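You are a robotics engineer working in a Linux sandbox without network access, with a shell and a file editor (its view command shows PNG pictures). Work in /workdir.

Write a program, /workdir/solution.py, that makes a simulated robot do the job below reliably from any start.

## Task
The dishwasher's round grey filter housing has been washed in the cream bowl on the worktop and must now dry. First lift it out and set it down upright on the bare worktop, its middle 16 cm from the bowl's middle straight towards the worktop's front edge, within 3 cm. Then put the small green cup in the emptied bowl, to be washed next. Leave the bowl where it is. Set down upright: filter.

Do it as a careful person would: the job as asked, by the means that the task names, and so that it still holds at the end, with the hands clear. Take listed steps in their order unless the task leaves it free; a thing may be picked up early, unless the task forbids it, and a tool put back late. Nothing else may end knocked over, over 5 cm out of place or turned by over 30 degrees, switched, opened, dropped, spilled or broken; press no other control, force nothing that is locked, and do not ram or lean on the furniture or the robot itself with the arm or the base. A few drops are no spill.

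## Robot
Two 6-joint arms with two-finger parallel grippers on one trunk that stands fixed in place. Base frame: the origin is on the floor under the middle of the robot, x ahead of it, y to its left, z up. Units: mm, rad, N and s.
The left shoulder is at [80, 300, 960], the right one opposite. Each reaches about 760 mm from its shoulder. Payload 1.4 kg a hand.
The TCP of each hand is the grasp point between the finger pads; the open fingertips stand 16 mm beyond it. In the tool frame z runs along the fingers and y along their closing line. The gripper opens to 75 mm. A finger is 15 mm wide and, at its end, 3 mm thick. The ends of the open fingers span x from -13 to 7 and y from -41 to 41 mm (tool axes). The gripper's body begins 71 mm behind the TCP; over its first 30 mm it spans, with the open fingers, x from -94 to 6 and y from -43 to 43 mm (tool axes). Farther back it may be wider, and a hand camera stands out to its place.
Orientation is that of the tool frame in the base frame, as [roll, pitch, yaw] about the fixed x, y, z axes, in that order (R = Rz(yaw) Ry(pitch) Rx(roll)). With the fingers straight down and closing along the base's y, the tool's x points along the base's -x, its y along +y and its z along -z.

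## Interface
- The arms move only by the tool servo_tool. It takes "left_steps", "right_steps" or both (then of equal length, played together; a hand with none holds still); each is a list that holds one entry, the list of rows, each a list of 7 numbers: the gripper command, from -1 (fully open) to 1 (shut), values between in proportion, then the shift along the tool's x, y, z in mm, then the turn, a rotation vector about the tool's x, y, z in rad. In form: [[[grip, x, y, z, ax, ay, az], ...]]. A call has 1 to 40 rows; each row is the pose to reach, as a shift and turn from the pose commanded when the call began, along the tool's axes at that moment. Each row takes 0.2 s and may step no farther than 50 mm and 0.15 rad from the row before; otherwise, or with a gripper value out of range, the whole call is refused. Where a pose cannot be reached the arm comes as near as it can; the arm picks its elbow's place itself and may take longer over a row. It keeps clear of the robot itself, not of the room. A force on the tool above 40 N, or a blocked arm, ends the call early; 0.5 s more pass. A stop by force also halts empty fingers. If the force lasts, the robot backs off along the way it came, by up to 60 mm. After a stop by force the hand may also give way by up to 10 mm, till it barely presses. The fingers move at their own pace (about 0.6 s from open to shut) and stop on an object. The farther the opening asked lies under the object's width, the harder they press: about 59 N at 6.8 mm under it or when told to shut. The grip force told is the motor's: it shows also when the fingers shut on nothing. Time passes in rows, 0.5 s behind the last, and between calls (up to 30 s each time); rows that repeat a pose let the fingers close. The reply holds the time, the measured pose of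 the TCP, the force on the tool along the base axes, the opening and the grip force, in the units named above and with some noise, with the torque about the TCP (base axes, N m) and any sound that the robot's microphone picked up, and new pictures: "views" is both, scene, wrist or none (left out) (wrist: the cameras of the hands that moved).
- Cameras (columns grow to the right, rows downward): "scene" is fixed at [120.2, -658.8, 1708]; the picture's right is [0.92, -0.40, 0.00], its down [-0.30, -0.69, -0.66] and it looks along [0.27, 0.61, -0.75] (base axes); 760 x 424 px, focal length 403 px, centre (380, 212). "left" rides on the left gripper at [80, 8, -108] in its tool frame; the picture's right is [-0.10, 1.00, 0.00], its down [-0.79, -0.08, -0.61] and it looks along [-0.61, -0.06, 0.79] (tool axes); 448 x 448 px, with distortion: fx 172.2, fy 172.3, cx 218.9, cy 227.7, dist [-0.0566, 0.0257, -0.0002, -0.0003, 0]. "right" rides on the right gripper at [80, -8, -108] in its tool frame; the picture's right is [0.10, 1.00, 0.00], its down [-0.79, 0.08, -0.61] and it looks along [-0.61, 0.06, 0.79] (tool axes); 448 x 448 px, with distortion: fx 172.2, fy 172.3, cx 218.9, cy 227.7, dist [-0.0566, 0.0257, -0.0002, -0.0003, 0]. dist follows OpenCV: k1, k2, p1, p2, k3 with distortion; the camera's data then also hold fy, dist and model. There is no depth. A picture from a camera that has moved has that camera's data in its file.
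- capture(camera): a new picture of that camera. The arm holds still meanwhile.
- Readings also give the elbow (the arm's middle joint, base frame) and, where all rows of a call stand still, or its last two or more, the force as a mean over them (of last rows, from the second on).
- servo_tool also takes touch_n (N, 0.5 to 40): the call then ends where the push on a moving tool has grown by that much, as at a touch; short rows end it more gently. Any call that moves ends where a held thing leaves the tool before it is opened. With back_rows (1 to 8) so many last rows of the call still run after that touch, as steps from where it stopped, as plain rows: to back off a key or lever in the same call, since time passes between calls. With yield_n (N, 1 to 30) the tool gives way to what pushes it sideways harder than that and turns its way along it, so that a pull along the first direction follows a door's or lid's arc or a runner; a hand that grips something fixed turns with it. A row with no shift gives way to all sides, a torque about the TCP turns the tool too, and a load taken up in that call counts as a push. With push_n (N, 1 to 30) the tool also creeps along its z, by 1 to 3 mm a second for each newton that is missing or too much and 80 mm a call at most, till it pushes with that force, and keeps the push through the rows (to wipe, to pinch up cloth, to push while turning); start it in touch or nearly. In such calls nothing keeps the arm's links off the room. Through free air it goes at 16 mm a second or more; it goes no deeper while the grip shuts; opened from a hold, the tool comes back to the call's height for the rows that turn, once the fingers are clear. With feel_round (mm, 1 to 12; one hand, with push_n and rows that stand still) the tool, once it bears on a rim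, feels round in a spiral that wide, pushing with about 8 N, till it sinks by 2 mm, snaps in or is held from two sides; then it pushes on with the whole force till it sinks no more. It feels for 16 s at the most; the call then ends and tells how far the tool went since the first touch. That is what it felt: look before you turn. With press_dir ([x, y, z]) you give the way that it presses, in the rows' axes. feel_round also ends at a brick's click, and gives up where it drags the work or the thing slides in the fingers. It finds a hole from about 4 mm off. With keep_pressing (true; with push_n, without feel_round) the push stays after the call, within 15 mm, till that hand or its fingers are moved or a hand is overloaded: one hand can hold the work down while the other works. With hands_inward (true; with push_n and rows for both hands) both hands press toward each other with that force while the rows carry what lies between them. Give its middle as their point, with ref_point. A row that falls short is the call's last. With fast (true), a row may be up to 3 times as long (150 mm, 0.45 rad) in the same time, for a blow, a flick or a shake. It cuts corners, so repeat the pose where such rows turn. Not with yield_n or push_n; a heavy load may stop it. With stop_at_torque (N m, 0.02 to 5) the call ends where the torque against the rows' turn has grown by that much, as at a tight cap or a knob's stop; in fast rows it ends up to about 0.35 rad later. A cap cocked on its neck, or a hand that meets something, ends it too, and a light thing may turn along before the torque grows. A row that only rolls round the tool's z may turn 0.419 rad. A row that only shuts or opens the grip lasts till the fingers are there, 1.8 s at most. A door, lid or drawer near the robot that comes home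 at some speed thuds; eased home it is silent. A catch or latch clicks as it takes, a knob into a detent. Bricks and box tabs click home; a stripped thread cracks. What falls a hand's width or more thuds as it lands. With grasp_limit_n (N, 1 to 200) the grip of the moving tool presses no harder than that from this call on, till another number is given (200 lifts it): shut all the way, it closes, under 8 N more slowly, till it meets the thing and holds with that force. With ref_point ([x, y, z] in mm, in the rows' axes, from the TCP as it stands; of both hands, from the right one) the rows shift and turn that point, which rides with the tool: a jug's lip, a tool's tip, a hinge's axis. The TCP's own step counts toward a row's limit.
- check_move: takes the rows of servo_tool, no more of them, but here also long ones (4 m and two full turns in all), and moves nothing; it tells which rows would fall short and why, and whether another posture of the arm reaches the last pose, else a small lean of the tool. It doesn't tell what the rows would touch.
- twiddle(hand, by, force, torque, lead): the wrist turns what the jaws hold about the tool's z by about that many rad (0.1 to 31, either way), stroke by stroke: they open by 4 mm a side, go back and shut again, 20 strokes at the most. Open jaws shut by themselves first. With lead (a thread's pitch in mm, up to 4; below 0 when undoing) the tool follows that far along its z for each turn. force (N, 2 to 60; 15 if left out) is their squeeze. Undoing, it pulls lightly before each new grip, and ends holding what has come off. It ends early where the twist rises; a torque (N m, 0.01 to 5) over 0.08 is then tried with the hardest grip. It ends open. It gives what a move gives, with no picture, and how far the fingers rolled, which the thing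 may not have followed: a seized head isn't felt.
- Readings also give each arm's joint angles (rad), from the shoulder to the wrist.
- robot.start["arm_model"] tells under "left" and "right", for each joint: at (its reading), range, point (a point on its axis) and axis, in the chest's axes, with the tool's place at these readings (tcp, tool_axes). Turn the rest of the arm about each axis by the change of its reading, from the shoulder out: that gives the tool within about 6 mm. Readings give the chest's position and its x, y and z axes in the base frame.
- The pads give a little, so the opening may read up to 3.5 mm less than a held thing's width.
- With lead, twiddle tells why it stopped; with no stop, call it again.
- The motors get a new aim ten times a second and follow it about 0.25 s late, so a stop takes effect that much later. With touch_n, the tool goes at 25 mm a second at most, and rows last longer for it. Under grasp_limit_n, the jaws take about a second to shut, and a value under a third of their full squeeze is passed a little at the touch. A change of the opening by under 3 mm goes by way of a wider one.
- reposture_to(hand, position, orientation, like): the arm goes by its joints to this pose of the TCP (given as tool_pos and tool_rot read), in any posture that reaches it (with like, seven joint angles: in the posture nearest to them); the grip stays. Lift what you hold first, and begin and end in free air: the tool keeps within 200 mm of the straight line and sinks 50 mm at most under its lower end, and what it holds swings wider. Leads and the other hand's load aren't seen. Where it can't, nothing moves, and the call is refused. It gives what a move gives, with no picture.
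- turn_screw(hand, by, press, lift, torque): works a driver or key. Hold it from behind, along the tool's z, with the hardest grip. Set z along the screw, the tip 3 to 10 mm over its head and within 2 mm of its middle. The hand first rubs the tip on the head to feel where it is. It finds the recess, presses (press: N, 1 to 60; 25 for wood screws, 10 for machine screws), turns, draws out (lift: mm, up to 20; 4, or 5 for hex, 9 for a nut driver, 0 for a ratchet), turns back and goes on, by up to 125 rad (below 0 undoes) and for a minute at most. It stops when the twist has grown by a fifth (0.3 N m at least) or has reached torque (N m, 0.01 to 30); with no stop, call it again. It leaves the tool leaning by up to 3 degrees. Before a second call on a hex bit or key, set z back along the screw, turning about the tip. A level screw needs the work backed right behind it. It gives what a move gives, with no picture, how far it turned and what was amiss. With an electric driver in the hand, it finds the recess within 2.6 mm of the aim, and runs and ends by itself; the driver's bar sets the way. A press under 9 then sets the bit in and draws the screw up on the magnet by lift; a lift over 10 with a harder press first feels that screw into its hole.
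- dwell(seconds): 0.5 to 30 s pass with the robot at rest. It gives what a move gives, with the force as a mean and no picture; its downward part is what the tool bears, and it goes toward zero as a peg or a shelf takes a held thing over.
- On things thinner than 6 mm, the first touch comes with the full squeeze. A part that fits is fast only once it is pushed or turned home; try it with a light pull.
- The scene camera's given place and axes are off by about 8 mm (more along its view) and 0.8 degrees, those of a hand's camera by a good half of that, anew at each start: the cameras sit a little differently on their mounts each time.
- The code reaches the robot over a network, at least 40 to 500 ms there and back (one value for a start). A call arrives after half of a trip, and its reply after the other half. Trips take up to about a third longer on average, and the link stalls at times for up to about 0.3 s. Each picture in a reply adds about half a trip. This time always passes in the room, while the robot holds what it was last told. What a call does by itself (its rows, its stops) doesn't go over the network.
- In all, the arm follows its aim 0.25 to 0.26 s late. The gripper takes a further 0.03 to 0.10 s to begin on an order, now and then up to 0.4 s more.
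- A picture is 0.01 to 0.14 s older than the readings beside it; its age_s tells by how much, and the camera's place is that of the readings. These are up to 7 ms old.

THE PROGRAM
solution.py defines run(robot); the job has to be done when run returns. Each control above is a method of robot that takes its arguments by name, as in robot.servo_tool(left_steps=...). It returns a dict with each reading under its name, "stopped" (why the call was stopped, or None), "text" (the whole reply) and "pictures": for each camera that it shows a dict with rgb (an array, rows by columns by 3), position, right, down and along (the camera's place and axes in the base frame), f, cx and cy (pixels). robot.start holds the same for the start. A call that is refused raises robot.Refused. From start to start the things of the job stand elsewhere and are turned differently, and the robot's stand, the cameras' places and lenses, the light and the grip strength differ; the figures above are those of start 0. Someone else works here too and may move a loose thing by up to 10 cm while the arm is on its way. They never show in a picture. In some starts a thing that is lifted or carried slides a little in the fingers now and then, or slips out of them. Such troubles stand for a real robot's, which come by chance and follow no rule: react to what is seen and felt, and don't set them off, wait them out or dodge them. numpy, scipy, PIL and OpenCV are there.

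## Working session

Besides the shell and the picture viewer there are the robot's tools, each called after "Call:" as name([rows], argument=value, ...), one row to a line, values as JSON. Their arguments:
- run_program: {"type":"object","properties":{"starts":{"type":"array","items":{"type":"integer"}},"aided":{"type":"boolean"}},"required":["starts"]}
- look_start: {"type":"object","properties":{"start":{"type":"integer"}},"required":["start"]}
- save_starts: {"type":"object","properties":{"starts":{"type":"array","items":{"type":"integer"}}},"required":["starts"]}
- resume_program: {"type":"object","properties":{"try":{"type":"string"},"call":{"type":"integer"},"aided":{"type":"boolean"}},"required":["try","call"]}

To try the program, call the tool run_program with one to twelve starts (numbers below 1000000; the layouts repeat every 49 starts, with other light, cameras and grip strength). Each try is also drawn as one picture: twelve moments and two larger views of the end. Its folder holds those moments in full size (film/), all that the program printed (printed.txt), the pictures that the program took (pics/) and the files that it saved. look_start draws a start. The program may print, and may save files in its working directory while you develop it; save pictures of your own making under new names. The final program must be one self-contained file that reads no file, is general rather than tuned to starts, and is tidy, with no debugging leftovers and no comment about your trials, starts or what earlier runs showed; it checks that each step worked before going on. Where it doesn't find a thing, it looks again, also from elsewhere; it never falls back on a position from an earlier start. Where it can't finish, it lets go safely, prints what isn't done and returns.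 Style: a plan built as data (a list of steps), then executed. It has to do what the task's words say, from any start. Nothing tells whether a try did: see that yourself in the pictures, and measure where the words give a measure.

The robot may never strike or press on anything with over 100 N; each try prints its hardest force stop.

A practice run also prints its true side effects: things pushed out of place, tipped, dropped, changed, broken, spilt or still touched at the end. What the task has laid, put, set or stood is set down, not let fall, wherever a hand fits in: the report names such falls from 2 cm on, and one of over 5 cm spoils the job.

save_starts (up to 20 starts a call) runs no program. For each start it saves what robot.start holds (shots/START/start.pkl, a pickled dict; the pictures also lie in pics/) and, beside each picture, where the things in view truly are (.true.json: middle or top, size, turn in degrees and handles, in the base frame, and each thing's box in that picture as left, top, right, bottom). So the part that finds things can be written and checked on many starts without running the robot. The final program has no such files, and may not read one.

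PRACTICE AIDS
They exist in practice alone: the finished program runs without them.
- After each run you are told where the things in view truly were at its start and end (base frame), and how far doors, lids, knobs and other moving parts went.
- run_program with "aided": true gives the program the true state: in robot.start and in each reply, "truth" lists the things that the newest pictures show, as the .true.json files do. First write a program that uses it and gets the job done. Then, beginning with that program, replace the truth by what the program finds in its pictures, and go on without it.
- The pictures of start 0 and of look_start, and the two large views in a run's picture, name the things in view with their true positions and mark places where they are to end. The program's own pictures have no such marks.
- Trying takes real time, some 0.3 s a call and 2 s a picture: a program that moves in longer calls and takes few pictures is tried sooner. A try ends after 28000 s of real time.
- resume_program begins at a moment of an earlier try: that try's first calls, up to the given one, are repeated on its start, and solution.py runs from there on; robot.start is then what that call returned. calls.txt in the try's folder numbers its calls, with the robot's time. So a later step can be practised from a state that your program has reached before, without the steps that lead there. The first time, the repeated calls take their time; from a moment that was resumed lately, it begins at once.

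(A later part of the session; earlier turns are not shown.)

Call:
run_program(starts=[9,39,33,0,3,10,17,19], aided=true)

```text
start 9: the program ran to its end; ended at 199 s after 110 calls; force stops 0; side effects: none; picture: runs/019_start9/film.png
truly, at the start (base frame, mm): dishwasher filter middle [699.0, 250.0, 968.0], turned -90.0 degrees; kitchen unit worktop top [689.0, 383.0, 910.0], turned -90.0 degrees; used espresso cup middle [491.0, -46.0, 938.0], turned 170.0 degrees; used cereal bowl middle [699.0, 250.0, 944.0], turned -90.0 degrees; dishwasher power button middle [349.0, 160.0, 828.0], slid to -0.0 (shut 0.0, open 3.0); dishwasher start button middle [349.0, -170.0, 828.0], slid to -0.0 (shut 0.0, open 3.0); dishwasher program button middle [349.0, -50.0, 828.0], slid to -0.0 (shut 0.0, open 3.0)
truly, at the end (base frame, mm): dishwasher filter middle [544.0, 248.0, 954.0], turned -88.0 degrees; kitchen unit worktop top [689.0, 383.0, 910.0], turned -90.0 degrees; used espresso cup middle [703.0, 247.0, 940.0], turned 72.0 degrees; used cereal bowl middle [699.0, 250.0, 944.0], turned -90.0 degrees
truly, parts that move: dishwasher power button slides from 0 (shut) to 3 (open) mm: -0 at the start, -0 to -0 on the way, -0 at the end; dishwasher start button slides from 0 (shut) to 3 (open) mm: -0 at the start, -0 to -0 on the way, -0 at the end; dishwasher program button slides from 0 (shut) to 3 (open) mm: -0 at the start, -0 to -0 on the way, -0 at the end
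Setback: practice tip
Done.

start 39: the program ran to its end; ended at 211 s after 104 calls; force stops 0; side effects: none; picture: runs/019_start39/film.png
truly, at the start (base frame, mm): dishwasher filter middle [711.0, 350.0, 968.0], turned -90.0 degrees; kitchen unit worktop top [689.0, 483.0, 910.0], turned -90.0 degrees; used espresso cup middle [574.0, 81.0, 938.0], turned 177.0 degrees; used cereal bowl middle [711.0, 350.0, 944.0], turned -90.0 degrees; dishwasher power button middle [349.0, 260.0, 828.0], slid to -0.0 (shut 0.0, open 3.0); dishwasher program button middle [349.0, 50.0, 828.0], slid to -0.0 (shut 0.0, open 3.0); dish brush middle [610.0, -540.0, 930.0], turned 2.0 degrees; dishwasher start button middle [349.0, -70.0, 828.0], slid to -0.0 (shut 0.0, open 3.0); detergent tablet middle [657.0, -382.0, 921.0], turned -90.0 degrees
truly, at the end (base frame, mm): dishwasher filter middle [557.0, 352.0, 954.0], turned -90.0 degrees; kitchen unit worktop top [689.0, 483.0, 910.0], turned -90.0 degrees; used espresso cup middle [709.0, 359.0, 941.0], turned -134.0 degrees; used cereal bowl middle [709.0, 360.0, 944.0], turned -101.0 degrees; dish brush middle [610.0, -540.0, 930.0], turned 2.0 degrees
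truly, parts that move: dishwasher power button slides from 0 (shut) to 3 (open) mm: -0 at the start, -0 to -0 on the way, -0 at the end; dishwasher program button slides from 0 (shut) to 3 (open) mm: -0 at the start, -0 to -0 on the way, -0 at the end; dishwasher start button slides from 0 (shut) to 3 (open) mm: -0 at the start, -0 to -0 on the way, -0 at the end
Setback: practice tip
Done.

start 33: the program ran to its end; ended at 189 s after 103 calls; force stops 0; side effects: none; picture: runs/019_start33/film.png
truly, at the start (base frame, mm): dishwasher filter middle [711.0, 250.0, 968.0], turned -90.0 degrees; kitchen unit worktop top [689.0, 383.0, 910.0], turned -90.0 degrees; used espresso cup middle [538.0, -197.0, 938.0], turned -146.0 degrees; used cereal bowl middle [711.0, 250.0, 944.0], turned -90.0 degrees; dishwasher start button middle [349.0, -170.0, 828.0], slid to -0.0 (shut 0.0, open 3.0); dishwasher program button middle [349.0, -50.0, 828.0], slid to -0.0 (shut 0.0, open 3.0)
truly, at the end (base frame, mm): dishwasher filter middle [554.0, 249.0, 954.0], turned -81.0 degrees; kitchen unit worktop top [689.0, 383.0, 910.0], turned -90.0 degrees; used espresso cup middle [711.0, 243.0, 942.0], turned -141.0 degrees; used cereal bowl middle [711.0, 250.0, 944.0], turned -90.0 degrees
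truly, parts that move: dishwasher start button slides from 0 (shut) to 3 (open) mm: -0 at the start, -0 to -0 on the way, -0 at the end; dishwasher program button slides from 0 (shut) to 3 (open) mm: -0 at the start, -0 to -0 on the way, -0 at the end
Setback: practice tip
Done.

start 0: the program ran to its end; ended at 353 s after 111 calls; force stops 0; side effects: none; picture: runs/019_start0/film.png
truly, at the start (base frame, mm): dishwasher filter middle [585.0, 50.0, 968.0], turned -90.0 degrees; kitchen unit worktop top [689.0, 183.0, 910.0], turned -90.0 degrees; used espresso cup middle [550.0, -202.0, 938.0], turned -85.0 degrees; used cereal bowl middle [585.0, 50.0, 944.0], turned -90.0 degrees; dishwasher start button middle [349.0, -370.0, 828.0], slid to -0.0 (shut 0.0, open 3.0); dishwasher program button middle [349.0, -250.0, 828.0], slid to -0.0 (shut 0.0, open 3.0); dishwasher power button middle [349.0, -40.0, 828.0], slid to -0.0 (shut 0.0, open 3.0); used mug middle [500.0, 652.0, 957.0], turned -90.0 degrees; cutlery drawer middle [601.0, 454.0, 751.0], slid to 0.0 (shut 0.0, open 420.0)
truly, at the end (base frame, mm): dishwasher filter middle [367.0, -76.0, 44.0], turned 101.0 degrees; kitchen unit worktop top [689.0, 183.0, 910.0], turned -90.0 degrees; used espresso cup middle [550.0, -202.0, 938.0], turned -85.0 degrees; used cereal bowl middle [584.0, 50.0, 944.0], turned -90.0 degrees; dishwasher program button middle [349.0, -250.0, 828.0], slid to -0.0 (shut 0.0, open 3.0); dishwasher start button middle [349.0, -370.0, 828.0], slid to -0.0 (shut 0.0, open 3.0); dishwasher power button middle [349.0, -40.0, 828.0], slid to -0.0 (shut 0.0, open 3.0); used teaspoon middle [665.0, -310.0, 917.0], turned -82.0 degrees
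truly, parts that move: dishwasher start button slides from 0 (shut) to 3 (open) mm: -0 at the start, -0 to -0 on the way, -0 at the end; dishwasher program button slides from 0 (shut) to 3 (open) mm: -0 at the start, -0 to -0 on the way, -0 at the end; dishwasher power button slides from 0 (shut) to 3 (open) mm: -0 at the start, -0 to -0 on the way, -0 at the end; cutlery drawer slides from 0 (shut) to 420 (open) mm: 0 at the start, 0 to 0 on the way, 0 at the end
Setback: practice tip
Setback: no hand can take the filter to its place
Setback: the filter has been moved
Setback: the filter isn't found twice in one place
Setback: not found: filter
Not done: stand the filter on the worktop in front of the bowl
Not done: put the cup in the bowl

start 3: the program ran to its end; ended at 315 s after 133 calls; force stops 0; side effects: none; picture: runs/019_start3/film.png
truly, at the start (base frame, mm): dishwasher filter middle [620.0, 159.0, 968.0], turned -90.0 degrees; kitchen unit worktop top [689.0, 233.0, 910.0], turned -90.0 degrees; used espresso cup middle [400.0, -200.0, 938.0], turned 156.0 degrees; used cereal bowl middle [620.0, 159.0, 944.0], turned -90.0 degrees; dishwasher start button middle [349.0, -320.0, 828.0], slid to -0.0 (shut 0.0, open 3.0); dishwasher program button middle [349.0, -200.0, 828.0], slid to -0.0 (shut 0.0, open 3.0); dishwasher power button middle [349.0, 10.0, 828.0], slid to -0.0 (shut 0.0, open 3.0)
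truly, at the end (base frame, mm): dishwasher filter middle [453.0, 164.0, 954.0], turned 77.0 degrees; kitchen unit worktop top [689.0, 233.0, 910.0], turned -90.0 degrees; used espresso cup middle [613.0, 167.0, 946.0], turned 168.0 degrees; used cereal bowl middle [620.0, 159.0, 944.0], turned -90.0 degrees; dishwasher start button middle [349.0, -320.0, 828.0], slid to -0.0 (shut 0.0, open 3.0); dishwasher program button middle [349.0, -200.0, 828.0], slid to -0.0 (shut 0.0, open 3.0)
truly, parts that move: dishwasher start button slides from 0 (shut) to 3 (open) mm: -0 at the start, -0 to -0 on the way, -0 at the end; dishwasher program button slides from 0 (shut) to 3 (open) mm: -0 at the start, -0 to -0 on the way, -0 at the end; dishwasher power button slides from 0 (shut) to 3 (open) mm: -0 at the start, -0 to -0 on the way, -0 at the end
Setback: practice tip
Setback: no hand can take the filter to its place
Setback: no hand can take the filter to its place
Done.

start 10: the program ran to its end; ended at 202 s after 104 calls; force stops 0; side effects: none; picture: runs/019_start10/film.png
truly, at the start (base frame, mm): dishwasher filter middle [635.0, 100.0, 968.0], turned -90.0 degrees; kitchen unit worktop top [739.0, 233.0, 910.0], turned -90.0 degrees; used espresso cup middle [546.0, -96.0, 938.0], turned -35.0 degrees; used cereal bowl middle [635.0, 100.0, 944.0], turned -90.0 degrees; dishwasher start button middle [399.0, -320.0, 828.0], slid to -0.0 (shut 0.0, open 3.0); dishwasher power button middle [399.0, 10.0, 828.0], slid to -0.0 (shut 0.0, open 3.0); used teaspoon middle [715.0, -260.0, 917.0], turned -82.0 degrees; cutlery drawer middle [651.0, 504.0, 751.0], slid to 0.0 (shut 0.0, open 420.0)
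truly, at the end (base frame, mm): dishwasher filter middle [482.0, 100.0, 954.0], turned -89.0 degrees; kitchen unit worktop top [739.0, 233.0, 910.0], turned -90.0 degrees; used espresso cup middle [645.0, 93.0, 946.0], turned -34.0 degrees; used cereal bowl middle [635.0, 100.0, 944.0], turned -90.0 degrees; dishwasher start button middle [399.0, -320.0, 828.0], slid to -0.0 (shut 0.0, open 3.0); used mug middle [550.0, 702.0, 957.0], turned -90.0 degrees
truly, parts that move: dishwasher start button slides from 0 (shut) to 3 (open) mm: -0 at the start, -0 to -0 on the way, -0 at the end; dishwasher power button slides from 0 (shut) to 3 (open) mm: -0 at the start, -0 to -0 on the way, -0 at the end; cutlery drawer slides from 0 (shut) to 420 (open) mm: 0 at the start, 0 to 0 on the way, 0 at the end
Setback: practice tip
Done.

start 17: the program ran to its end; ended at 209 s after 112 calls; force stops 0; side effects: none; picture: runs/019_start17/film.png
truly, at the start (base frame, mm): dishwasher filter middle [632.0, 150.0, 968.0], turned -90.0 degrees; kitchen unit worktop top [739.0, 283.0, 910.0], turned -90.0 degrees; used espresso cup middle [478.0, -65.0, 938.0], turned -152.0 degrees; used cereal bowl middle [632.0, 150.0, 944.0], turned -90.0 degrees; dishwasher start button middle [399.0, -270.0, 828.0], slid to -0.0 (shut 0.0, open 3.0); dishwasher program button middle [399.0, -150.0, 828.0], slid to -0.0 (shut 0.0, open 3.0); dishwasher power button middle [399.0, 60.0, 828.0], slid to -0.0 (shut 0.0, open 3.0); used teaspoon middle [715.0, -210.0, 917.0], turned -82.0 degrees; cutlery drawer middle [651.0, 554.0, 751.0], slid to 0.0 (shut 0.0, open 420.0)
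truly, at the end (base frame, mm): dishwasher filter middle [477.0, 146.0, 954.0], turned -89.0 degrees; kitchen unit worktop top [739.0, 283.0, 910.0], turned -90.0 degrees; used espresso cup middle [623.0, 151.0, 946.0], turned -170.0 degrees; used cereal bowl middle [632.0, 150.0, 944.0], turned -90.0 degrees; dishwasher start button middle [399.0, -270.0, 828.0], slid to -0.0 (shut 0.0, open 3.0)
truly, parts that move: dishwasher start button slides from 0 (shut) to 3 (open) mm: -0 at the start, -0 to -0 on the way, -0 at the end; dishwasher program button slides from 0 (shut) to 3 (open) mm: -0 at the start, -0 to -0 on the way, -0 at the end; dishwasher power button slides from 0 (shut) to 3 (open) mm: -0 at the start, -0 to -0 on the way, -0 at the end; cutlery drawer slides from 0 (shut) to 420 (open) mm: 0 at the start, 0 to 0 on the way, 0 at the end
Setback: practice tip
Done.

start 19: the program ran to its end; ended at 454 s after 191 calls; force stops 0; side effects: sump/cap tipped; sump/cap was dropped, not set down; dishwasher filter was let fall 6 cm into its place; picture: runs/019_start19/film.png
truly, at the start (base frame, mm): dishwasher filter middle [620.0, 38.0, 968.0], turned -90.0 degrees; used espresso cup middle [439.0, -165.0, 938.0], turned 9.0 degrees; used cereal bowl middle [620.0, 38.0, 944.0], turned -90.0 degrees; dishwasher start button middle [349.0, -470.0, 828.0], slid to -0.0 (shut 0.0, open 3.0); dishwasher program button middle [349.0, -350.0, 828.0], slid to -0.0 (shut 0.0, open 3.0); used mug middle [500.0, 552.0, 957.0], turned -90.0 degrees; dishwasher power button middle [349.0, -140.0, 828.0], slid to -0.0 (shut 0.0, open 3.0); cutlery drawer middle [601.0, 354.0, 751.0], slid to 0.0 (shut 0.0, open 420.0);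 used teaspoon middle [665.0, -410.0, 917.0], turned -82.0 degrees
truly, at the end (base frame, mm): dishwasher filter middle [625.0, 36.0, 963.0], turned -105.0 degrees; used espresso cup middle [439.0, -165.0, 938.0], turned 9.0 degrees; used cereal bowl middle [620.0, 38.0, 944.0], turned -90.0 degrees; dishwasher start button middle [349.0, -470.0, 828.0], slid to -0.0 (shut 0.0, open 3.0); dishwasher program button middle [349.0, -350.0, 828.0], slid to -0.0 (shut 0.0, open 3.0); used mug middle [500.0, 552.0, 957.0], turned -90.0 degrees; used mug middle [500.0, 722.0, 957.0], turned -90.0 degrees
truly, parts that move: dishwasher start button slides from 0 (shut) to 3 (open) mm: -0 at the start, -0 to -0 on the way, -0 at the end; dishwasher program button slides from 0 (shut) to 3 (open) mm: -0 at the start, -0 to -0 on the way, -0 at the end; dishwasher power button slides from 0 (shut) to 3 (open) mm: -0 at the start, -0 to -0 on the way, -0 at the end; cutlery drawer slides from 0 (shut) to 420 (open) mm: 0 at the start, 0 to 0 on the way, 0 at the end
Setback: practice tip
Setback: no hand can take the filter to its place
Setback: no hand can take the filter to its place
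Setback: no hand can take the filter to its place
Setback: a pose is out of the left arm's reach
Setback: no hand can take the filter to its place
Setback: no hand can take the filter to its place
Setback: no hand can take the filter to its place
Setback: a pose is out of the left arm's reach
Setback: a pose is out of the left arm's reach
Setback: a pose is out of the left arm's reach
Setback: a pose is out of the left arm's reach
Not done: stand the filter on the worktop in front of the bowl
Not done: put the cup in the bowl
```

```bash
cd /workdir; ls; cat build.sh; wc -l src/*; cat src/a_head.py src/b_vision.py
```

```text
build.sh
col.pkl
colstat.py
cup.sh
debug.py
dev.py
ed.py
errmodel.py
fing.py
fitfing.py
fitshape.py
hy.py
hy2.py
hy3.py
kin.py
mont.py
old_experiment.py
pics
res.py
runs
shape.pkl
shots
solution.py
src
start0
study.py
t1.py
t10.py
t2.py
t3.py
t4.py
t5.py
t6.py
t7.py
t8.py
t9.py
tab.py
tip.py
tr.sh
view
#!/bin/sh
cd /workdir
if [ "$1" = final ]; then cat src/*.py > solution.py; else cat src/*.py debug.py > solution.py; fi
python -c "import ast;ast.parse(open('/workdir/solution.py').read())"; wc -l solution.py
  124 src/a_head.py
  425 src/b_vision.py
  193 src/c_arm.py
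  175 src/d_plan.py
  360 src/e_job.py
 1277 total
"""Lift the dishwasher filter out of the bowl, stand it on the worktop, put the green cup in the bowl.

Things are found by fitting models of their shapes to the pictures: roughly in the scene camera,
then finely in the camera of the hand that takes them. All lengths are mm, all angles rad.
"""
import contextlib
import itertools
import operator
from dataclasses import dataclass, replace

import cv2
import numpy as np
from scipy.spatial.transform import Rotation

WORKTOP_Z, FARTHEST_X = 910.0, 860.0
UP = np.array([0.0, 0.0, 1.0])
X_AXIS, Y_AXIS = np.eye(3)[:2]
rad, first = np.radians, operator.itemgetter(0)


# ---------------------------------------------------------------- geometry

def turn(axis, angle):
    k = np.cross(np.eye(3), np.asarray(axis)[..., None, :])
    angle = np.asarray(angle)[..., None, None]
    return np.eye(3) + np.sin(angle) * k + (1 - np.cos(angle)) * k @ k


def turned(rotation, vector):
    return (rotation @ vector[..., None])[..., 0]


def undone(rotation):
    return np.swapaxes(rotation, -1, -2)


def from_rotvec(vector):
    return Rotation.from_rotvec(vector).as_matrix()


def to_rotvec(matrix):
    return Rotation.from_matrix(matrix).as_rotvec()


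def length(vector):
    return np.linalg.norm(vector, axis=-1)


def unit(vector):
    return vector / (length(vector)[..., None] + 1e-12)


def wrap(angle, period=2 * np.pi):
    return (angle + period / 2) % period - period / 2


def angle_about(axis, a, b):
    """The turn about an axis that takes direction a to direction b."""
    return np.arctan2(np.cross(a, b) @ axis, (a * b).sum(-1) - (a @ axis) * (b @ axis))


def flat_distance(a, b):
    return length((a - b)[..., :2])


def least_turn(a, b):
    """The smallest rotation that takes direction a to direction b."""
    normal = np.cross(a, b)
    return turn(unit(normal), np.arctan2(length(normal), a @ b))


def combinations(*ranges):
    """One flat array for each range, together running through all their combinations."""
    return [grid.ravel() for grid in np.meshgrid(*ranges, indexing="ij")]


@dataclass(frozen=True)
class Pose:
    """A place and a turn, or arrays of them."""
    p: np.ndarray
    R: np.ndarray

    def __matmul__(self, other):
        return Pose(self.p + turned(self.R, other.p), self.R @ other.R)

    def __getitem__(self, index):
        return Pose(self.p[index], self.R[index])

    def inverse(self):
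        return Pose(-turned(undone(self.R), self.p), undone(self.R))

    def apply(self, points):
        return points @ undone(self.R) + (self.p if points.ndim == 1 else self.p[..., None, :])

    def shifted(self, shift):
        return Pose(self.p + shift, self.R)

    def backed(self, distance):
        return self.shifted(-distance * self.R[..., 2])

    def spun(self, angle):
        return Pose(self.p, self.R @ turn(UP, angle))

    @property
    def yaw(self):
        return np.arctan2(self.R[..., 1, 0], self.R[..., 0, 0])

    @property
    def lean(self):
        return np.arccos(np.clip(self.R[..., 2, 2], -1, 1))


def is_near(a, b, distance, angle):
    change = a.inverse() @ b
    return length(change.p) < distance and length(to_rotvec(change.R)) < angle


def standing(x, y, z=WORKTOP_Z, yaw=0.0):
    return Pose(np.array([x, y, z], float), turn(UP, yaw))


def pointing(azimuth, tilt):
    """The tool with level fingers' line, tilted from straight down towards an azimuth."""
    return turn(UP, azimuth) @ turn(Y_AXIS, np.pi - tilt)
# ---------------------------------------------------------------- shapes

WOOD, CREAM, MESH, FRAME, GREEN, WHITE, DARK, OTHER, LINING = range(9)


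def sheet(grid, colours):
    """Quads between the rings of a grid [ring, point, xyz], one colour for each band."""
    after = np.roll(grid, -1, axis=1)
    quads = np.stack([grid[:-1], after[:-1], after[1:], grid[1:]], axis=2)
    return quads.reshape(-1, 4, 3), np.repeat(colours, grid.shape[1])


def lathe(profile, sides=32):
    """A round body from (radius, height, colour of the next band), outside going up."""
    radius, height, colour = np.array(profile, float).T
    around = np.arange(sides) * 2 * np.pi / sides
    radius = radius[:, None] * (1 + (np.pi / sides) ** 2 / 3)
    grid = np.stack(np.broadcast_arrays(radius * np.cos(around), radius * np.sin(around), height[:, None]), -1)
    return sheet(grid, colour[:-1].astype(int))


def tube(path, thickness, width, colour, sides=8):
    """A handle along a path of (x, z) points."""
    path = np.array([[x, 0, z] for x, z in path], float)
    across = np.cross(Y_AXIS, unit(np.gradient(path, axis=0)))
    around = np.arange(sides) * 2 * np.pi / sides
    grid = (path[:, None] + thickness / 2 * np.cos(around)[:, None] * across[:, None]
            + width / 2 * np.sin(around)[:, None] * Y_AXIS)
    return sheet(grid, [colour] * (len(path) - 1))


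class Shape:
    """A thing's surface. Its origin is under its middle, its x axis points along its handle."""

    def __init__(self, name, height, radius, *parts, period=2 * np.pi):
        self.name, self.height, self.radius, self.period = name, height, radius, period
        self.quads = np.concatenate([quads for quads, _ in parts])
        self.colours = np.concatenate([colours for _, colours in parts])
        self.centres = self.quads.mean(1)
        self.normals = unit(np.cross(self.quads[:, 2] - self.quads[:, 0], self.quads[:, 3] - self.quads[:, 1]))
        self.corners = np.unique(self.quads.reshape(-1, 3).round(1), axis=0)
        self.middle = UP * height / 2

    def holding(self, shape, pose):
        """This shape with another one fixed in it."""
        return Shape(self.name, self.height, self.radius, (self.quads, self.colours),
                     (pose.apply(shape.quads), shape.colours))


BAR_HEIGHT, BAR_RADIUS = 81.0, 4.0

BOWL = Shape("bowl", 68, 75, lathe([
    (0, 0, CREAM), (32, 0, CREAM), (43, 9, CREAM), (56, 22, CREAM), (68, 40, CREAM), (73.3, 55, CREAM),
    (74.5, 66.5, CREAM), (72.3, 68, LINING), (70, 54, LINING), (64.5, 40, LINING), (53, 24, LINING),
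    (39, 13, LINING), (22, 7, LINING), (0, 6, LINING)], 40))
FILTER = Shape("filter", 85, 42.5, lathe([
    (0, 0, MESH), (18, 0, MESH), (34, 0, FRAME), (38.5, 0, FRAME), (38.5, 7, FRAME), (37, 7, MESH),
    (38, 20, MESH), (38.5, 35, FRAME), (41, 35, FRAME), (41, 42, FRAME), (38.7, 42, MESH), (39, 55, MESH),
    (39.5, 69, FRAME), (42.5, 69, FRAME), (42.5, 75.2, FRAME), (38, 75.2, FRAME), (38, 69, MESH),
    (37.7, 55, MESH), (37.3, 42, FRAME), (37, 35, MESH), (36.5, 20, MESH), (36, 7, FRAME), (35, 2, MESH),
    (18, 2, MESH), (0, 2, MESH)]),
    tube([(-39.5, 74), (-38.5, 79), *[(x, BAR_HEIGHT) for x in np.linspace(-34.5, 34.5, 7)], (38.5, 79), (39.5, 74)],
         2 * BAR_RADIUS, 2 * BAR_RADIUS, FRAME), period=np.pi)
CUP = Shape("cup", 56, 30, lathe([
    (0, 0, GREEN), (17.4, 0, GREEN), (23.5, 13, GREEN), (29, 28, GREEN), (29.3, 42, GREEN), (30, 55, GREEN),
    (29.1, 56, WHITE), (26.5, 42, WHITE), (25, 28, WHITE), (15, 6, WHITE), (0, 5, WHITE)], 28),
    tube([(27 + 22.5 * np.cos(a), 36 + 15.5 * np.sin(a)) for a in np.linspace(-1.6, 1.5, 10)], 6.5, 9, GREEN))

MAIN_COLOURS = {FILTER: [MESH, FRAME], CUP: [GREEN]}
SEAT = {FILTER: 14.0, CUP: 7.0}  # how high each stands in the bowl
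LYING_LEAN = {FILTER: rad(88), CUP: rad(67)}
BOWL_LEANS = rad([20, 45, 70, 90])

# A finger's cross-sections in the tool frame: z, thickness, least x. Its greatest x is 7 throughout.
FINGER = np.array([(-54, 22, -65), (-40, 17, -48), (-25, 10.3, -31), (-10, 5.3, -21.5), (4, 3, -11.5), (11.6, 1.3, -3.5)])
PALM = Shape("palm", 0, 0, sheet(np.array([
    [(x * size - 44 * (1 - size), y * size, z) for x, y in ((8, -64), (8, 64), (-94, 64), (-94, -64))]
    for z, size in ((-110, 1), (-80, 1), (-52, 1), (-52, 0.5), (-52, 0))]), [DARK] * 4))


def fingers(opening):
    sides = []
    for side in (1, -1):
        inner = opening / 2 - 0.7
        rings = [[(7, inner, z), (7, opening / 2 + thick, z), (back, opening / 2 + min(thick, 3), z),
                  (back, inner, z)][::side] for z, thick, back in FINGER]
        rings.append([np.mean(rings[-1], axis=0)] * 4)
        sides.append(sheet(np.array(rings) * (1, side, 1), [DARK] * len(FINGER)))
    return Shape("fingers", 0, 0, *sides)


# ---------------------------------------------------------------- pictures

# Each colour's shades as (share, mean, spread) of warmth, tint and log brightness, less those of the wood.
COLOUR_MODELS = {
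    WOOD: [(1.0, (0.0, 0.0, 0.0), (0.055, 0.022, 0.3)), (0.3, (0.06, -0.02, -0.8), (0.08, 0.04, 0.45))],
    CREAM: [(0.4, (-0.19, -0.02, 0.35), (0.055, 0.03, 0.45)), (0.15, (-0.09, -0.09, -0.6), (0.08, 0.04, 0.55)),
            (0.15, (-0.075, -0.025, 0.35), (0.035, 0.015, 0.25))],
    MESH: [(0.3, (-0.33, 0.04, 0.25), (0.07, 0.022, 0.4))],
    FRAME: [(0.3, (-0.36, 0.04, -0.45), (0.06, 0.03, 0.45))],
    GREEN: [(0.8, (-0.2, -0.95, -0.6), (0.16, 0.33, 0.7))],
    WHITE: [(0.08, (-0.25, 0.02, 0.4), (0.05, 0.025, 0.5))],
    DARK: [(0.5, (-0.29, 0.04, -1.9), (0.11, 0.08, 0.45))],
    OTHER: [(0.3, (0.0, 0.1, 0.0), (0.6, 0.4, 1.0))],
}


class View:
    """A picture freed of distortion, with its camera and each pixel's likelihood of each colour."""

    def __init__(self, picture, correction=standing(0, 0, 0)):
        self.K = np.array([[picture["f"], 0, picture["cx"]], [0, picture.get("fy", picture["f"]), picture["cy"]],
                           [0, 0, 1]])
        axes = from_rotvec(to_rotvec(np.array([picture[k] for k in ("right", "down", "along")]).T))
        self.camera = correction @ Pose(np.array(picture["position"]), axes)
        rgb = np.ascontiguousarray(picture["rgb"])
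        if picture.get("dist") is not None:
            rgb = cv2.undistort(rgb, self.K, np.array(picture["dist"], float))
        self.rgb = rgb.astype(np.float32)
        self.size = np.array(rgb.shape[1::-1])
        self.colour = self._classify()

    def project(self, points):
        local = (np.asarray(points, float) - self.camera.p) @ self.camera.R
        pixels = local[..., :2] / np.maximum(local[..., 2:], 1.0) * self.K.diagonal()[:2] + self.K[:2, 2]
        return pixels, local[..., 2]

    def shows(self, points, margin=0):
        pixels, depth = self.project(points)
        return (depth > 30) & np.all((pixels >= margin) & (pixels <= self.size - 1 - margin), axis=-1)

    def ray(self, pixels):
        plane = (np.asarray(pixels, float) - self.K[:2, 2]) / self.K.diagonal()[:2]
        return np.concatenate([plane, np.ones_like(plane[..., :1])], -1) @ self.camera.R.T

    def at_height(self, pixel, z):
        ray = self.ray(pixel)
        return self.camera.p + ray * (z - self.camera.p[2]) / min(ray[2], -1e-3)

    def share(self, colours, points):
        """How much of each row of points [row, point, xyz] shows some colours."""
        return (sample(self.colour[..., colours].sum(-1), self.project(points)[0]) * self.shows(points)).mean(-1)

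    def _classify(self):
        log = np.log(cv2.GaussianBlur(self.rgb, (0, 0), 0.6) + 6)
        red, green, blue = cv2.split(log)
        features = np.dstack([(red - blue) / 2, (red + blue) / 2 - green, green])
        worktop = np.array(list(itertools.product(range(400, 900, 10), range(-400, 600, 10), [WORKTOP_Z])))
        pixels = np.unique(self.project(worktop[self.shows(worktop)])[0].astype(int), axis=0)
        samples = features[pixels[:, 1], pixels[:, 0]]
        samples = samples[(samples[:, 0] > 0.13) & (samples[:, 1] > -0.2)]
        features -= np.median(samples, axis=0) if len(samples) > 50 else (0.3, -0.05, 4.6)
        likely = np.zeros(features.shape[:2] + (len(COLOUR_MODELS),), np.float32)
        for colour, models in COLOUR_MODELS.items():
            for share, mean, spread in models:
                gap = (((features - np.float32(mean)) / np.float32(spread)) ** 2).sum(-1)
                likely[..., colour] += share / np.prod(spread) * (1 + gap / 12) ** -7.5
        return likely / likely.sum(-1, keepdims=True)


def sample(image, pixels):
    """Values of an image of up to four channels at real-valued places [n, m, 2]."""
    return cv2.remap(image, pixels.astype(np.float32), None, cv2.INTER_LINEAR, borderMode=cv2.BORDER_REPLICATE)


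# How far a pixel of each colour (columns) speaks for a surface of each colour (rows; WOOD is the background).
EVIDENCE = np.float32([
    [1.0, 0.0, 0.0, 0.0, 0.0, 0.3, 0.0, 0.5],
    [0.0, 1.0, 0.0, 0.0, 0.0, 0.4, 0.0, 0.0],
    [0.0, 0.0, 1.0, 0.8, 0.0, 0.4, 0.0, 0.0],
    [0.0, 0.0, 0.8, 1.0, 0.0, 0.3, 0.3, 0.0],
    [0.0, 0.0, 0.0, 0.0, 1.0, 0.0, 0.4, 0.0],
    [0.0, 0.9, 0.9, 0.7, 0.0, 1.0, 0.4, 0.0],
    [0.0, 0.0, 0.0, 0.5, 0.0, 0.0, 1.0, 0.0],
    [0.0, 0.0, 0.0, 0.0, 0.0, 0.0, 0.0, 1.0],
    [0.0, 1.0, 0.0, 0.0, 0.0, 0.4, 0.1, 0.0],
])


CLEAR_MATCH, FAIR_MATCH, WEAK_MATCH = 0.6, 0.4, 0.3


class Drawing:
    """The first of some (shape, pose) things as a view would show it, the others hiding what they do."""

    def __init__(self, view, things, scale=1, margin=3):
        self.view, self.scale = view, scale
        corners, ranges, colours, own = [], [], [], []
        for number, (shape, pose) in enumerate(things):
            sight = pose.apply(shape.centres) - view.camera.p
            pixels, depth = view.project(pose.apply(shape.quads))
            facing = (((shape.normals @ pose.R.T) * sight).sum(1) < 0) & (depth.min(1) > 15)
            corners.append(pixels[facing])
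            ranges.append(np.linalg.norm(sight[facing], axis=1))
            colours.append(shape.colours[facing])
            own.append(np.full(facing.sum(), number == 0))
        outline = corners[0].reshape(-1, 2) if len(corners[0]) else np.zeros((1, 2))
        self.low = np.clip(np.floor(outline.min(0)) - margin, 0, view.size - 2).astype(int)
        self.high = np.clip(np.ceil(outline.max(0)) + margin + 1, self.low + 2, view.size).astype(int)
        order = np.argsort(-np.concatenate(ranges))
        self.range, self.colour, self.own = (np.concatenate([[blank], np.concatenate(column)[order]])
                                             for blank, column in ((0.0, ranges), (WOOD, colours), (False, own)))
        corners = np.clip((np.concatenate(corners)[order] - self.low) * scale, -2000, 4000)
        self.quad = np.zeros(((self.high - self.low) * scale)[::-1], np.uint16)
        for number, quad in enumerate(np.round(corners * 16).astype(np.int32), 1):
            cv2.fillConvexPoly(self.quad, quad, number, cv2.LINE_8, 4)

    def agreement(self):
        """How many of the thing's pixels have its colours in the picture, less a share of those that are wood."""
        seen = self.view.colour[self.low[1]:self.high[1], self.low[0]:self.high[0]]
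        mask = self.own[self.quad]
        return (seen[mask] * (EVIDENCE[self.colour[self.quad[mask]]] - 0.3 * EVIDENCE[WOOD])).sum()

    def quads_at(self, pixels):
        columns, rows = np.clip(np.round((pixels - self.low) * self.scale), 0, self.quad.shape[::-1] - np.ones(2)).T
        return self.quad[rows.astype(int), columns.astype(int)]

    def edges(self, spacing=3):
        """Points on the thing's own colour borders: pixel, outward normal, quads inside and outside."""
        colours = np.where(self.own, self.colour, -1)[self.quad]
        found = [np.zeros((0, 4))]
        for colour in np.unique(self.colour[self.own]):
            contours, _ = cv2.findContours((colours == colour).astype(np.uint8), cv2.RETR_LIST, cv2.CHAIN_APPROX_NONE)
            for contour in (c[:, 0].astype(float) for c in contours if len(c) > 12 * self.scale):
                along = unit(np.roll(contour, -2 * self.scale, 0) - np.roll(contour, 2 * self.scale, 0))
                found.append(np.c_[contour, -along[:, 1], along[:, 0]][::spacing * self.scale])
        at, normal = np.hsplit(np.concatenate(found), 2)
        at = at / self.scale + self.low
        inner, outer = self.quads_at(at), self.quads_at(at + 1.6 * normal / self.scale)
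        keep = (self.colour[inner] != self.colour[outer]) & (inner > outer)
        return at[keep], normal[keep], inner[keep], outer[keep]


def colour_borders(view, lines, steps, inside, outside):
    """Where along each line the inside's colour gives way to the outside's, and how clearly."""
    seen = np.dstack([sample(view.colour[..., k:k + 4], lines) for k in (0, 4)])
    lead = np.einsum("nmk,nk->nm", seen, EVIDENCE[inside] - EVIDENCE[outside])
    span = max(3, len(steps) // 4)
    total = np.cumsum(np.pad(lead, ((0, 0), (span + 1, span)), mode="edge"), axis=1)
    before = (total[:, span:-span - 1] - total[:, :-2 * span - 1]) / span
    after = (total[:, 2 * span + 1:] - total[:, span + 1:-span]) / span
    best = np.argmax((before - after) * (1 - 0.3 * (steps / steps[-1]) ** 2), axis=1)
    rows = np.arange(len(best))
    return steps[best], np.clip(2 * np.minimum(before[rows, best], -after[rows, best]), 0, 1)


def sharp_borders(view, lines, steps):
    """Where along each line the picture changes fastest, and how clearly."""
    seen = sample(view.rgb, lines)
    change = np.linalg.norm(seen[:, 4:] - seen[:, :-4], axis=2) / np.sqrt(seen.mean((1, 2)) + 20)[:, None]
    steps = steps[2:-2]
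    best = np.argmax(change * (1 - 0.5 * (steps / steps[-1]) ** 2), axis=1).clip(1, len(steps) - 2)
    left, peak, right = (change[np.arange(len(best)), best + k] for k in (-1, 0, 1))
    fraction = np.clip((right - left) / (2 * np.maximum(2 * peak - left - right, 1e-6)), -0.5, 0.5)
    clear = np.clip(peak / 3, 0, 1) * (peak >= np.maximum(left, right))
    return steps[best] + fraction * (steps[1] - steps[0]), clear


@dataclass(frozen=True)
class Slack:
    """How far a thing may be from where it is thought to be."""
    aside: float
    height: float
    lean: float
    spin: float = 0.0


def align(view, shape, pose, others, prior, slack, reaches=(8, 6, 4, 3, 3, 3)):
    """Move and tip a pose till its drawing's borders lie on the picture's.

    A reach is how many pixels a round searches; the short ones go by sharpness instead of colour.
    """
    stiffness = np.diag(1 / np.array([slack.aside, slack.aside, slack.height, slack.lean, slack.lean]) ** 2)
    for reach in reaches:
        drawing = Drawing(view, [(shape, pose)] + others, scale=1 if reach > 6 else 3)
        at, normal, inner, outer = drawing.edges()
        if len(at) < 12:
            break
        steps = np.arange(-reach, reach + 0.1, 0.5)
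        lines = at[:, None] + steps[:, None] * normal[:, None]
        if reach > 3:
            offset, weight = colour_borders(view, lines, steps, drawing.colour[inner], drawing.colour[outer])
        else:
            offset, weight = sharp_borders(view, lines, steps)
        middle = pose.apply(shape.middle)
        points = view.camera.p + unit(view.ray(at)) * drawing.range[inner, None]
        moves = [np.broadcast_to(axis, points.shape) for axis in np.eye(3)]
        moves += [np.cross(axis, points - middle) for axis in pose.R.T[:2]]
        slope = np.stack([((view.project(points + 1e-3 * move)[0] - at) * normal).sum(1) / 1e-3 for move in moves], 1)
        tipping = to_rotvec(least_turn(prior.R[:, 2], pose.R[:, 2])) @ pose.R[:, :2]
        drift = np.r_[middle - prior.apply(shape.middle), tipping]
        noise, step = max(0.6, reach / 4), np.zeros(5)
        for softness in (3, 2, 1, 1):
            trust = weight / (1 + ((offset - slope @ step) / (softness * noise)) ** 2) / (2.5 * noise) ** 2
            step = np.linalg.solve(slope.T * trust @ slope + stiffness, slope.T * trust @ offset - stiffness @ drift)
        rotation = pose.R @ from_rotvec(np.r_[step[3:], 0])
        pose = Pose(middle + step[:3] - rotation @ shape.middle, rotation)
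    return pose


def slide(view, shape, pose, others, distance):
    """Shift a pose over the worktop to where the picture's colours fit it best; also how well they do."""
    middle = pose.apply(shape.middle)
    pixel, depth = view.project(middle)
    reach = int(distance * view.K[0, 0] / depth)
    drawing = Drawing(view, [(shape, pose)] + others, margin=6)
    own = drawing.own[drawing.quad]
    colours = drawing.colour[drawing.quad]
    around = cv2.dilate(own.astype(np.uint8), np.ones((11, 11))).astype(bool) & (drawing.quad == 0)
    low, high = drawing.low - reach, drawing.high + reach
    window = view.colour[max(low[1], 0):high[1], max(low[0], 0):high[0]]
    window = np.pad(window, [(max(-low[k], 0), max(high[k] - view.size[k], 0)) for k in (1, 0)] + [(0, 0)])
    fit, total = np.zeros((2 * reach + 1, 2 * reach + 1)), 1.0
    for colour in np.unique(colours[own]):
        lead, part = window @ (EVIDENCE[colour] - EVIDENCE[WOOD]), own & (colours == colour)
        weight = np.sqrt(part.sum())
        fit += weight * cv2.matchTemplate(lead, np.float32(part / part.sum()), cv2.TM_CCORR)
        fit -= weight * cv2.matchTemplate(lead.clip(0), np.float32(around / (around.sum() + 1)), cv2.TM_CCORR)
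        total += weight
    row, column = np.unravel_index(np.argmax(fit), fit.shape)
    moved = view.at_height(pixel + (column - reach, row - reach), middle[2])
    return fit.max() / total, pose.shifted(moved - middle)


def match(view, shape, pose, others):
    """The share of a thing's colour borders that a picture shows where this pose has them.

    In glare or deep shade colours fail, so a mere sharp edge counts too, though for less.
    """
    drawing = Drawing(view, [(shape, pose)] + others, scale=3)
    at, normal, _, _ = drawing.edges()
    inside, outside = (drawing.colour[drawing.quads_at(at + side * normal)] for side in (-1.2, 1.2))
    telling = np.abs(EVIDENCE[inside] - EVIDENCE[outside]).max(1) > 0.55
    if telling.sum() < 20:
        return 0.0
    steps = np.arange(-5, 5.1, 0.5)
    lines = at[:, None] + steps[:, None] * normal[:, None]
    offset, clear = colour_borders(view, lines, steps, inside, outside)
    sharp_offset, sharp = sharp_borders(view, lines, steps)
    scores = np.maximum(clear * (np.abs(offset) < 2.1), CLEAR_MATCH * sharp * (np.abs(sharp_offset) < 1.6))
    return float(scores[telling].mean())


def handle_fit(view, shape, pose, others):
    """How well the picture shows a handle where this pose has it."""
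    if shape is CUP:
        return Drawing(view, [(shape, pose)] + others).agreement()
    ends = view.project(pose.apply(np.array([(-30, 0, BAR_HEIGHT), (30, 0, BAR_HEIGHT)])))[0]
    direction = unit(ends[1] - ends[0])
    half = BAR_RADIUS * view.K[0, 0] / view.project(pose.apply(UP * BAR_HEIGHT))[1]
    across = np.linspace(-1, 1, 17)[:, None] * (1.3 * half + 1.5) * (-direction[1], direction[0])
    strip = np.log(sample(view.rgb, np.linspace(*ends, 24)[:, None] + across).mean(-1) + 10)
    streaks = np.abs(np.median(strip[:, 2:] - strip[:, :-2], axis=0)).mean()
    return streaks / (np.abs(strip[2:] - strip[:-2])[:, 5:-5].mean() + 0.05)


def spin_to_handle(view, shape, pose, others, slack):
    """Turn a pose about its own axis till its handle lies on the picture's; beyond the slack only with good reason."""
    angles = np.arange(-1, 1, 1 / 24) * shape.period / 2
    fits = np.array([handle_fit(view, shape, pose.spun(angle), others) for angle in angles])
    spread = np.ptp(fits)
    fits -= 0.5 * spread * np.minimum((angles / slack.spin) ** 2, 1)
    good = np.clip(fits - fits.max() + 0.15 * spread + 1e-9, 0, None)
    gaps = wrap(angles - angles[np.argmax(fits)], shape.period)
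    good[np.abs(gaps) > shape.period / 8] = 0
    return pose.spun(angles[np.argmax(fits)] + np.average(gaps, weights=good))


def tiles(view, shape, guess, radius, spacing):
    """Poses spread round a guess, those just outside the picture drawn in."""
    steps = spacing * np.arange(-round(radius / spacing), round(radius / spacing) + 1)
    for x, y in itertools.product(steps, steps):
        middle = guess.apply(shape.middle) + (x, y, 0)
        pixel, depth = view.project(middle)
        border = min(shape.radius * view.K[0, 0] / max(depth, 1), 60)
        shown = view.at_height(np.clip(pixel, border, view.size - border), middle[2])
        if np.hypot(x, y) <= radius + spacing / 2 and depth > 40 and length(shown - middle) < spacing:
            yield guess.shifted(shown - guess.apply(shape.middle))


def search(view, shape, guess, others, radius, slack):
    """How well a picture bears out the likeliest pose within a radius of a guess, and that pose."""
    spacing = length(guess.p - view.camera.p) / 6
    rough = [slide(view, shape, tile, others, min(0.7 * spacing, radius))
             for tile in tiles(view, shape, guess, radius, spacing)]
    reaches = (12, 12, 8, 6, 4, 3, 3, 3) if spacing < 80 else (6, 4, 3, 3)
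    best, tried = (0.0, guess), []
    for _, pose in sorted(rough + [(0.25, guess)], key=first, reverse=True):
        if flat_distance(pose.p, guess.p) > 1.5 * radius or any(flat_distance(pose.p, p) < 15 for p in tried):
            continue
        tried.append(pose.p)
        start, pose = pose, align(view, shape, pose, others, pose, slack, reaches)
        if slack.spin and shape in (CUP, FILTER):
            pose = align(view, shape, spin_to_handle(view, shape, pose, others, slack), others, start, slack, (3, 3))
        best = max(best, (match(view, shape, pose, others), pose), key=first)
        if best[0] > CLEAR_MATCH or len(tried) == 4:
            break
    return best


def disc(radius, height):
    """Points spread over a level disc."""
    steps = np.arange(-radius, radius, min(radius / 3, 8)) + 0.1
    points = np.stack(combinations(steps, steps, [height]), -1)
    return points[length(points[:, :2]) < radius]


def likeliest_spot(view, shape, guess, radius):
    """The spot within a radius of a guess where a picture shows most of a thing's main colours."""
    spots = guess.p + disc(radius, 0.8 * shape.radius)
    shares = view.share(MAIN_COLOURS[shape], spots[:, None] + disc(shape.radius, 0))
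    return spots[np.argmax(shares * (spots[:, 0] < FARTHEST_X))]


def search_fallen(view, shape, middle, others, slack, in_bowl):
    """Like search, for a thing that lies on its side near a point, or leans any way in the bowl."""
    found, slack = [], replace(slack, lean=rad(8))
    for lean, azimuth in itertools.product(BOWL_LEANS if in_bowl else [LYING_LEAN[shape]], rad(np.arange(0, 360, 30))):
        rotation = turn(UP, azimuth) @ turn(Y_AXIS, lean) @ turn(UP, np.pi / 2)
        pose = Pose(middle - rotation @ shape.middle, rotation)
        if not in_bowl:
            pose = pose.shifted(UP * (WORKTOP_Z - pose.apply(shape.corners)[:, 2].min()))
        found.append(search(view, shape, pose, others, 15 if in_bowl else 35, replace(slack, spin=0)))
    likeliest = sorted(found, key=first, reverse=True)[:3]
    return max((search(view, shape, pose, others, 10, replace(slack, spin=np.inf)) for _, pose in likeliest), key=first)
```

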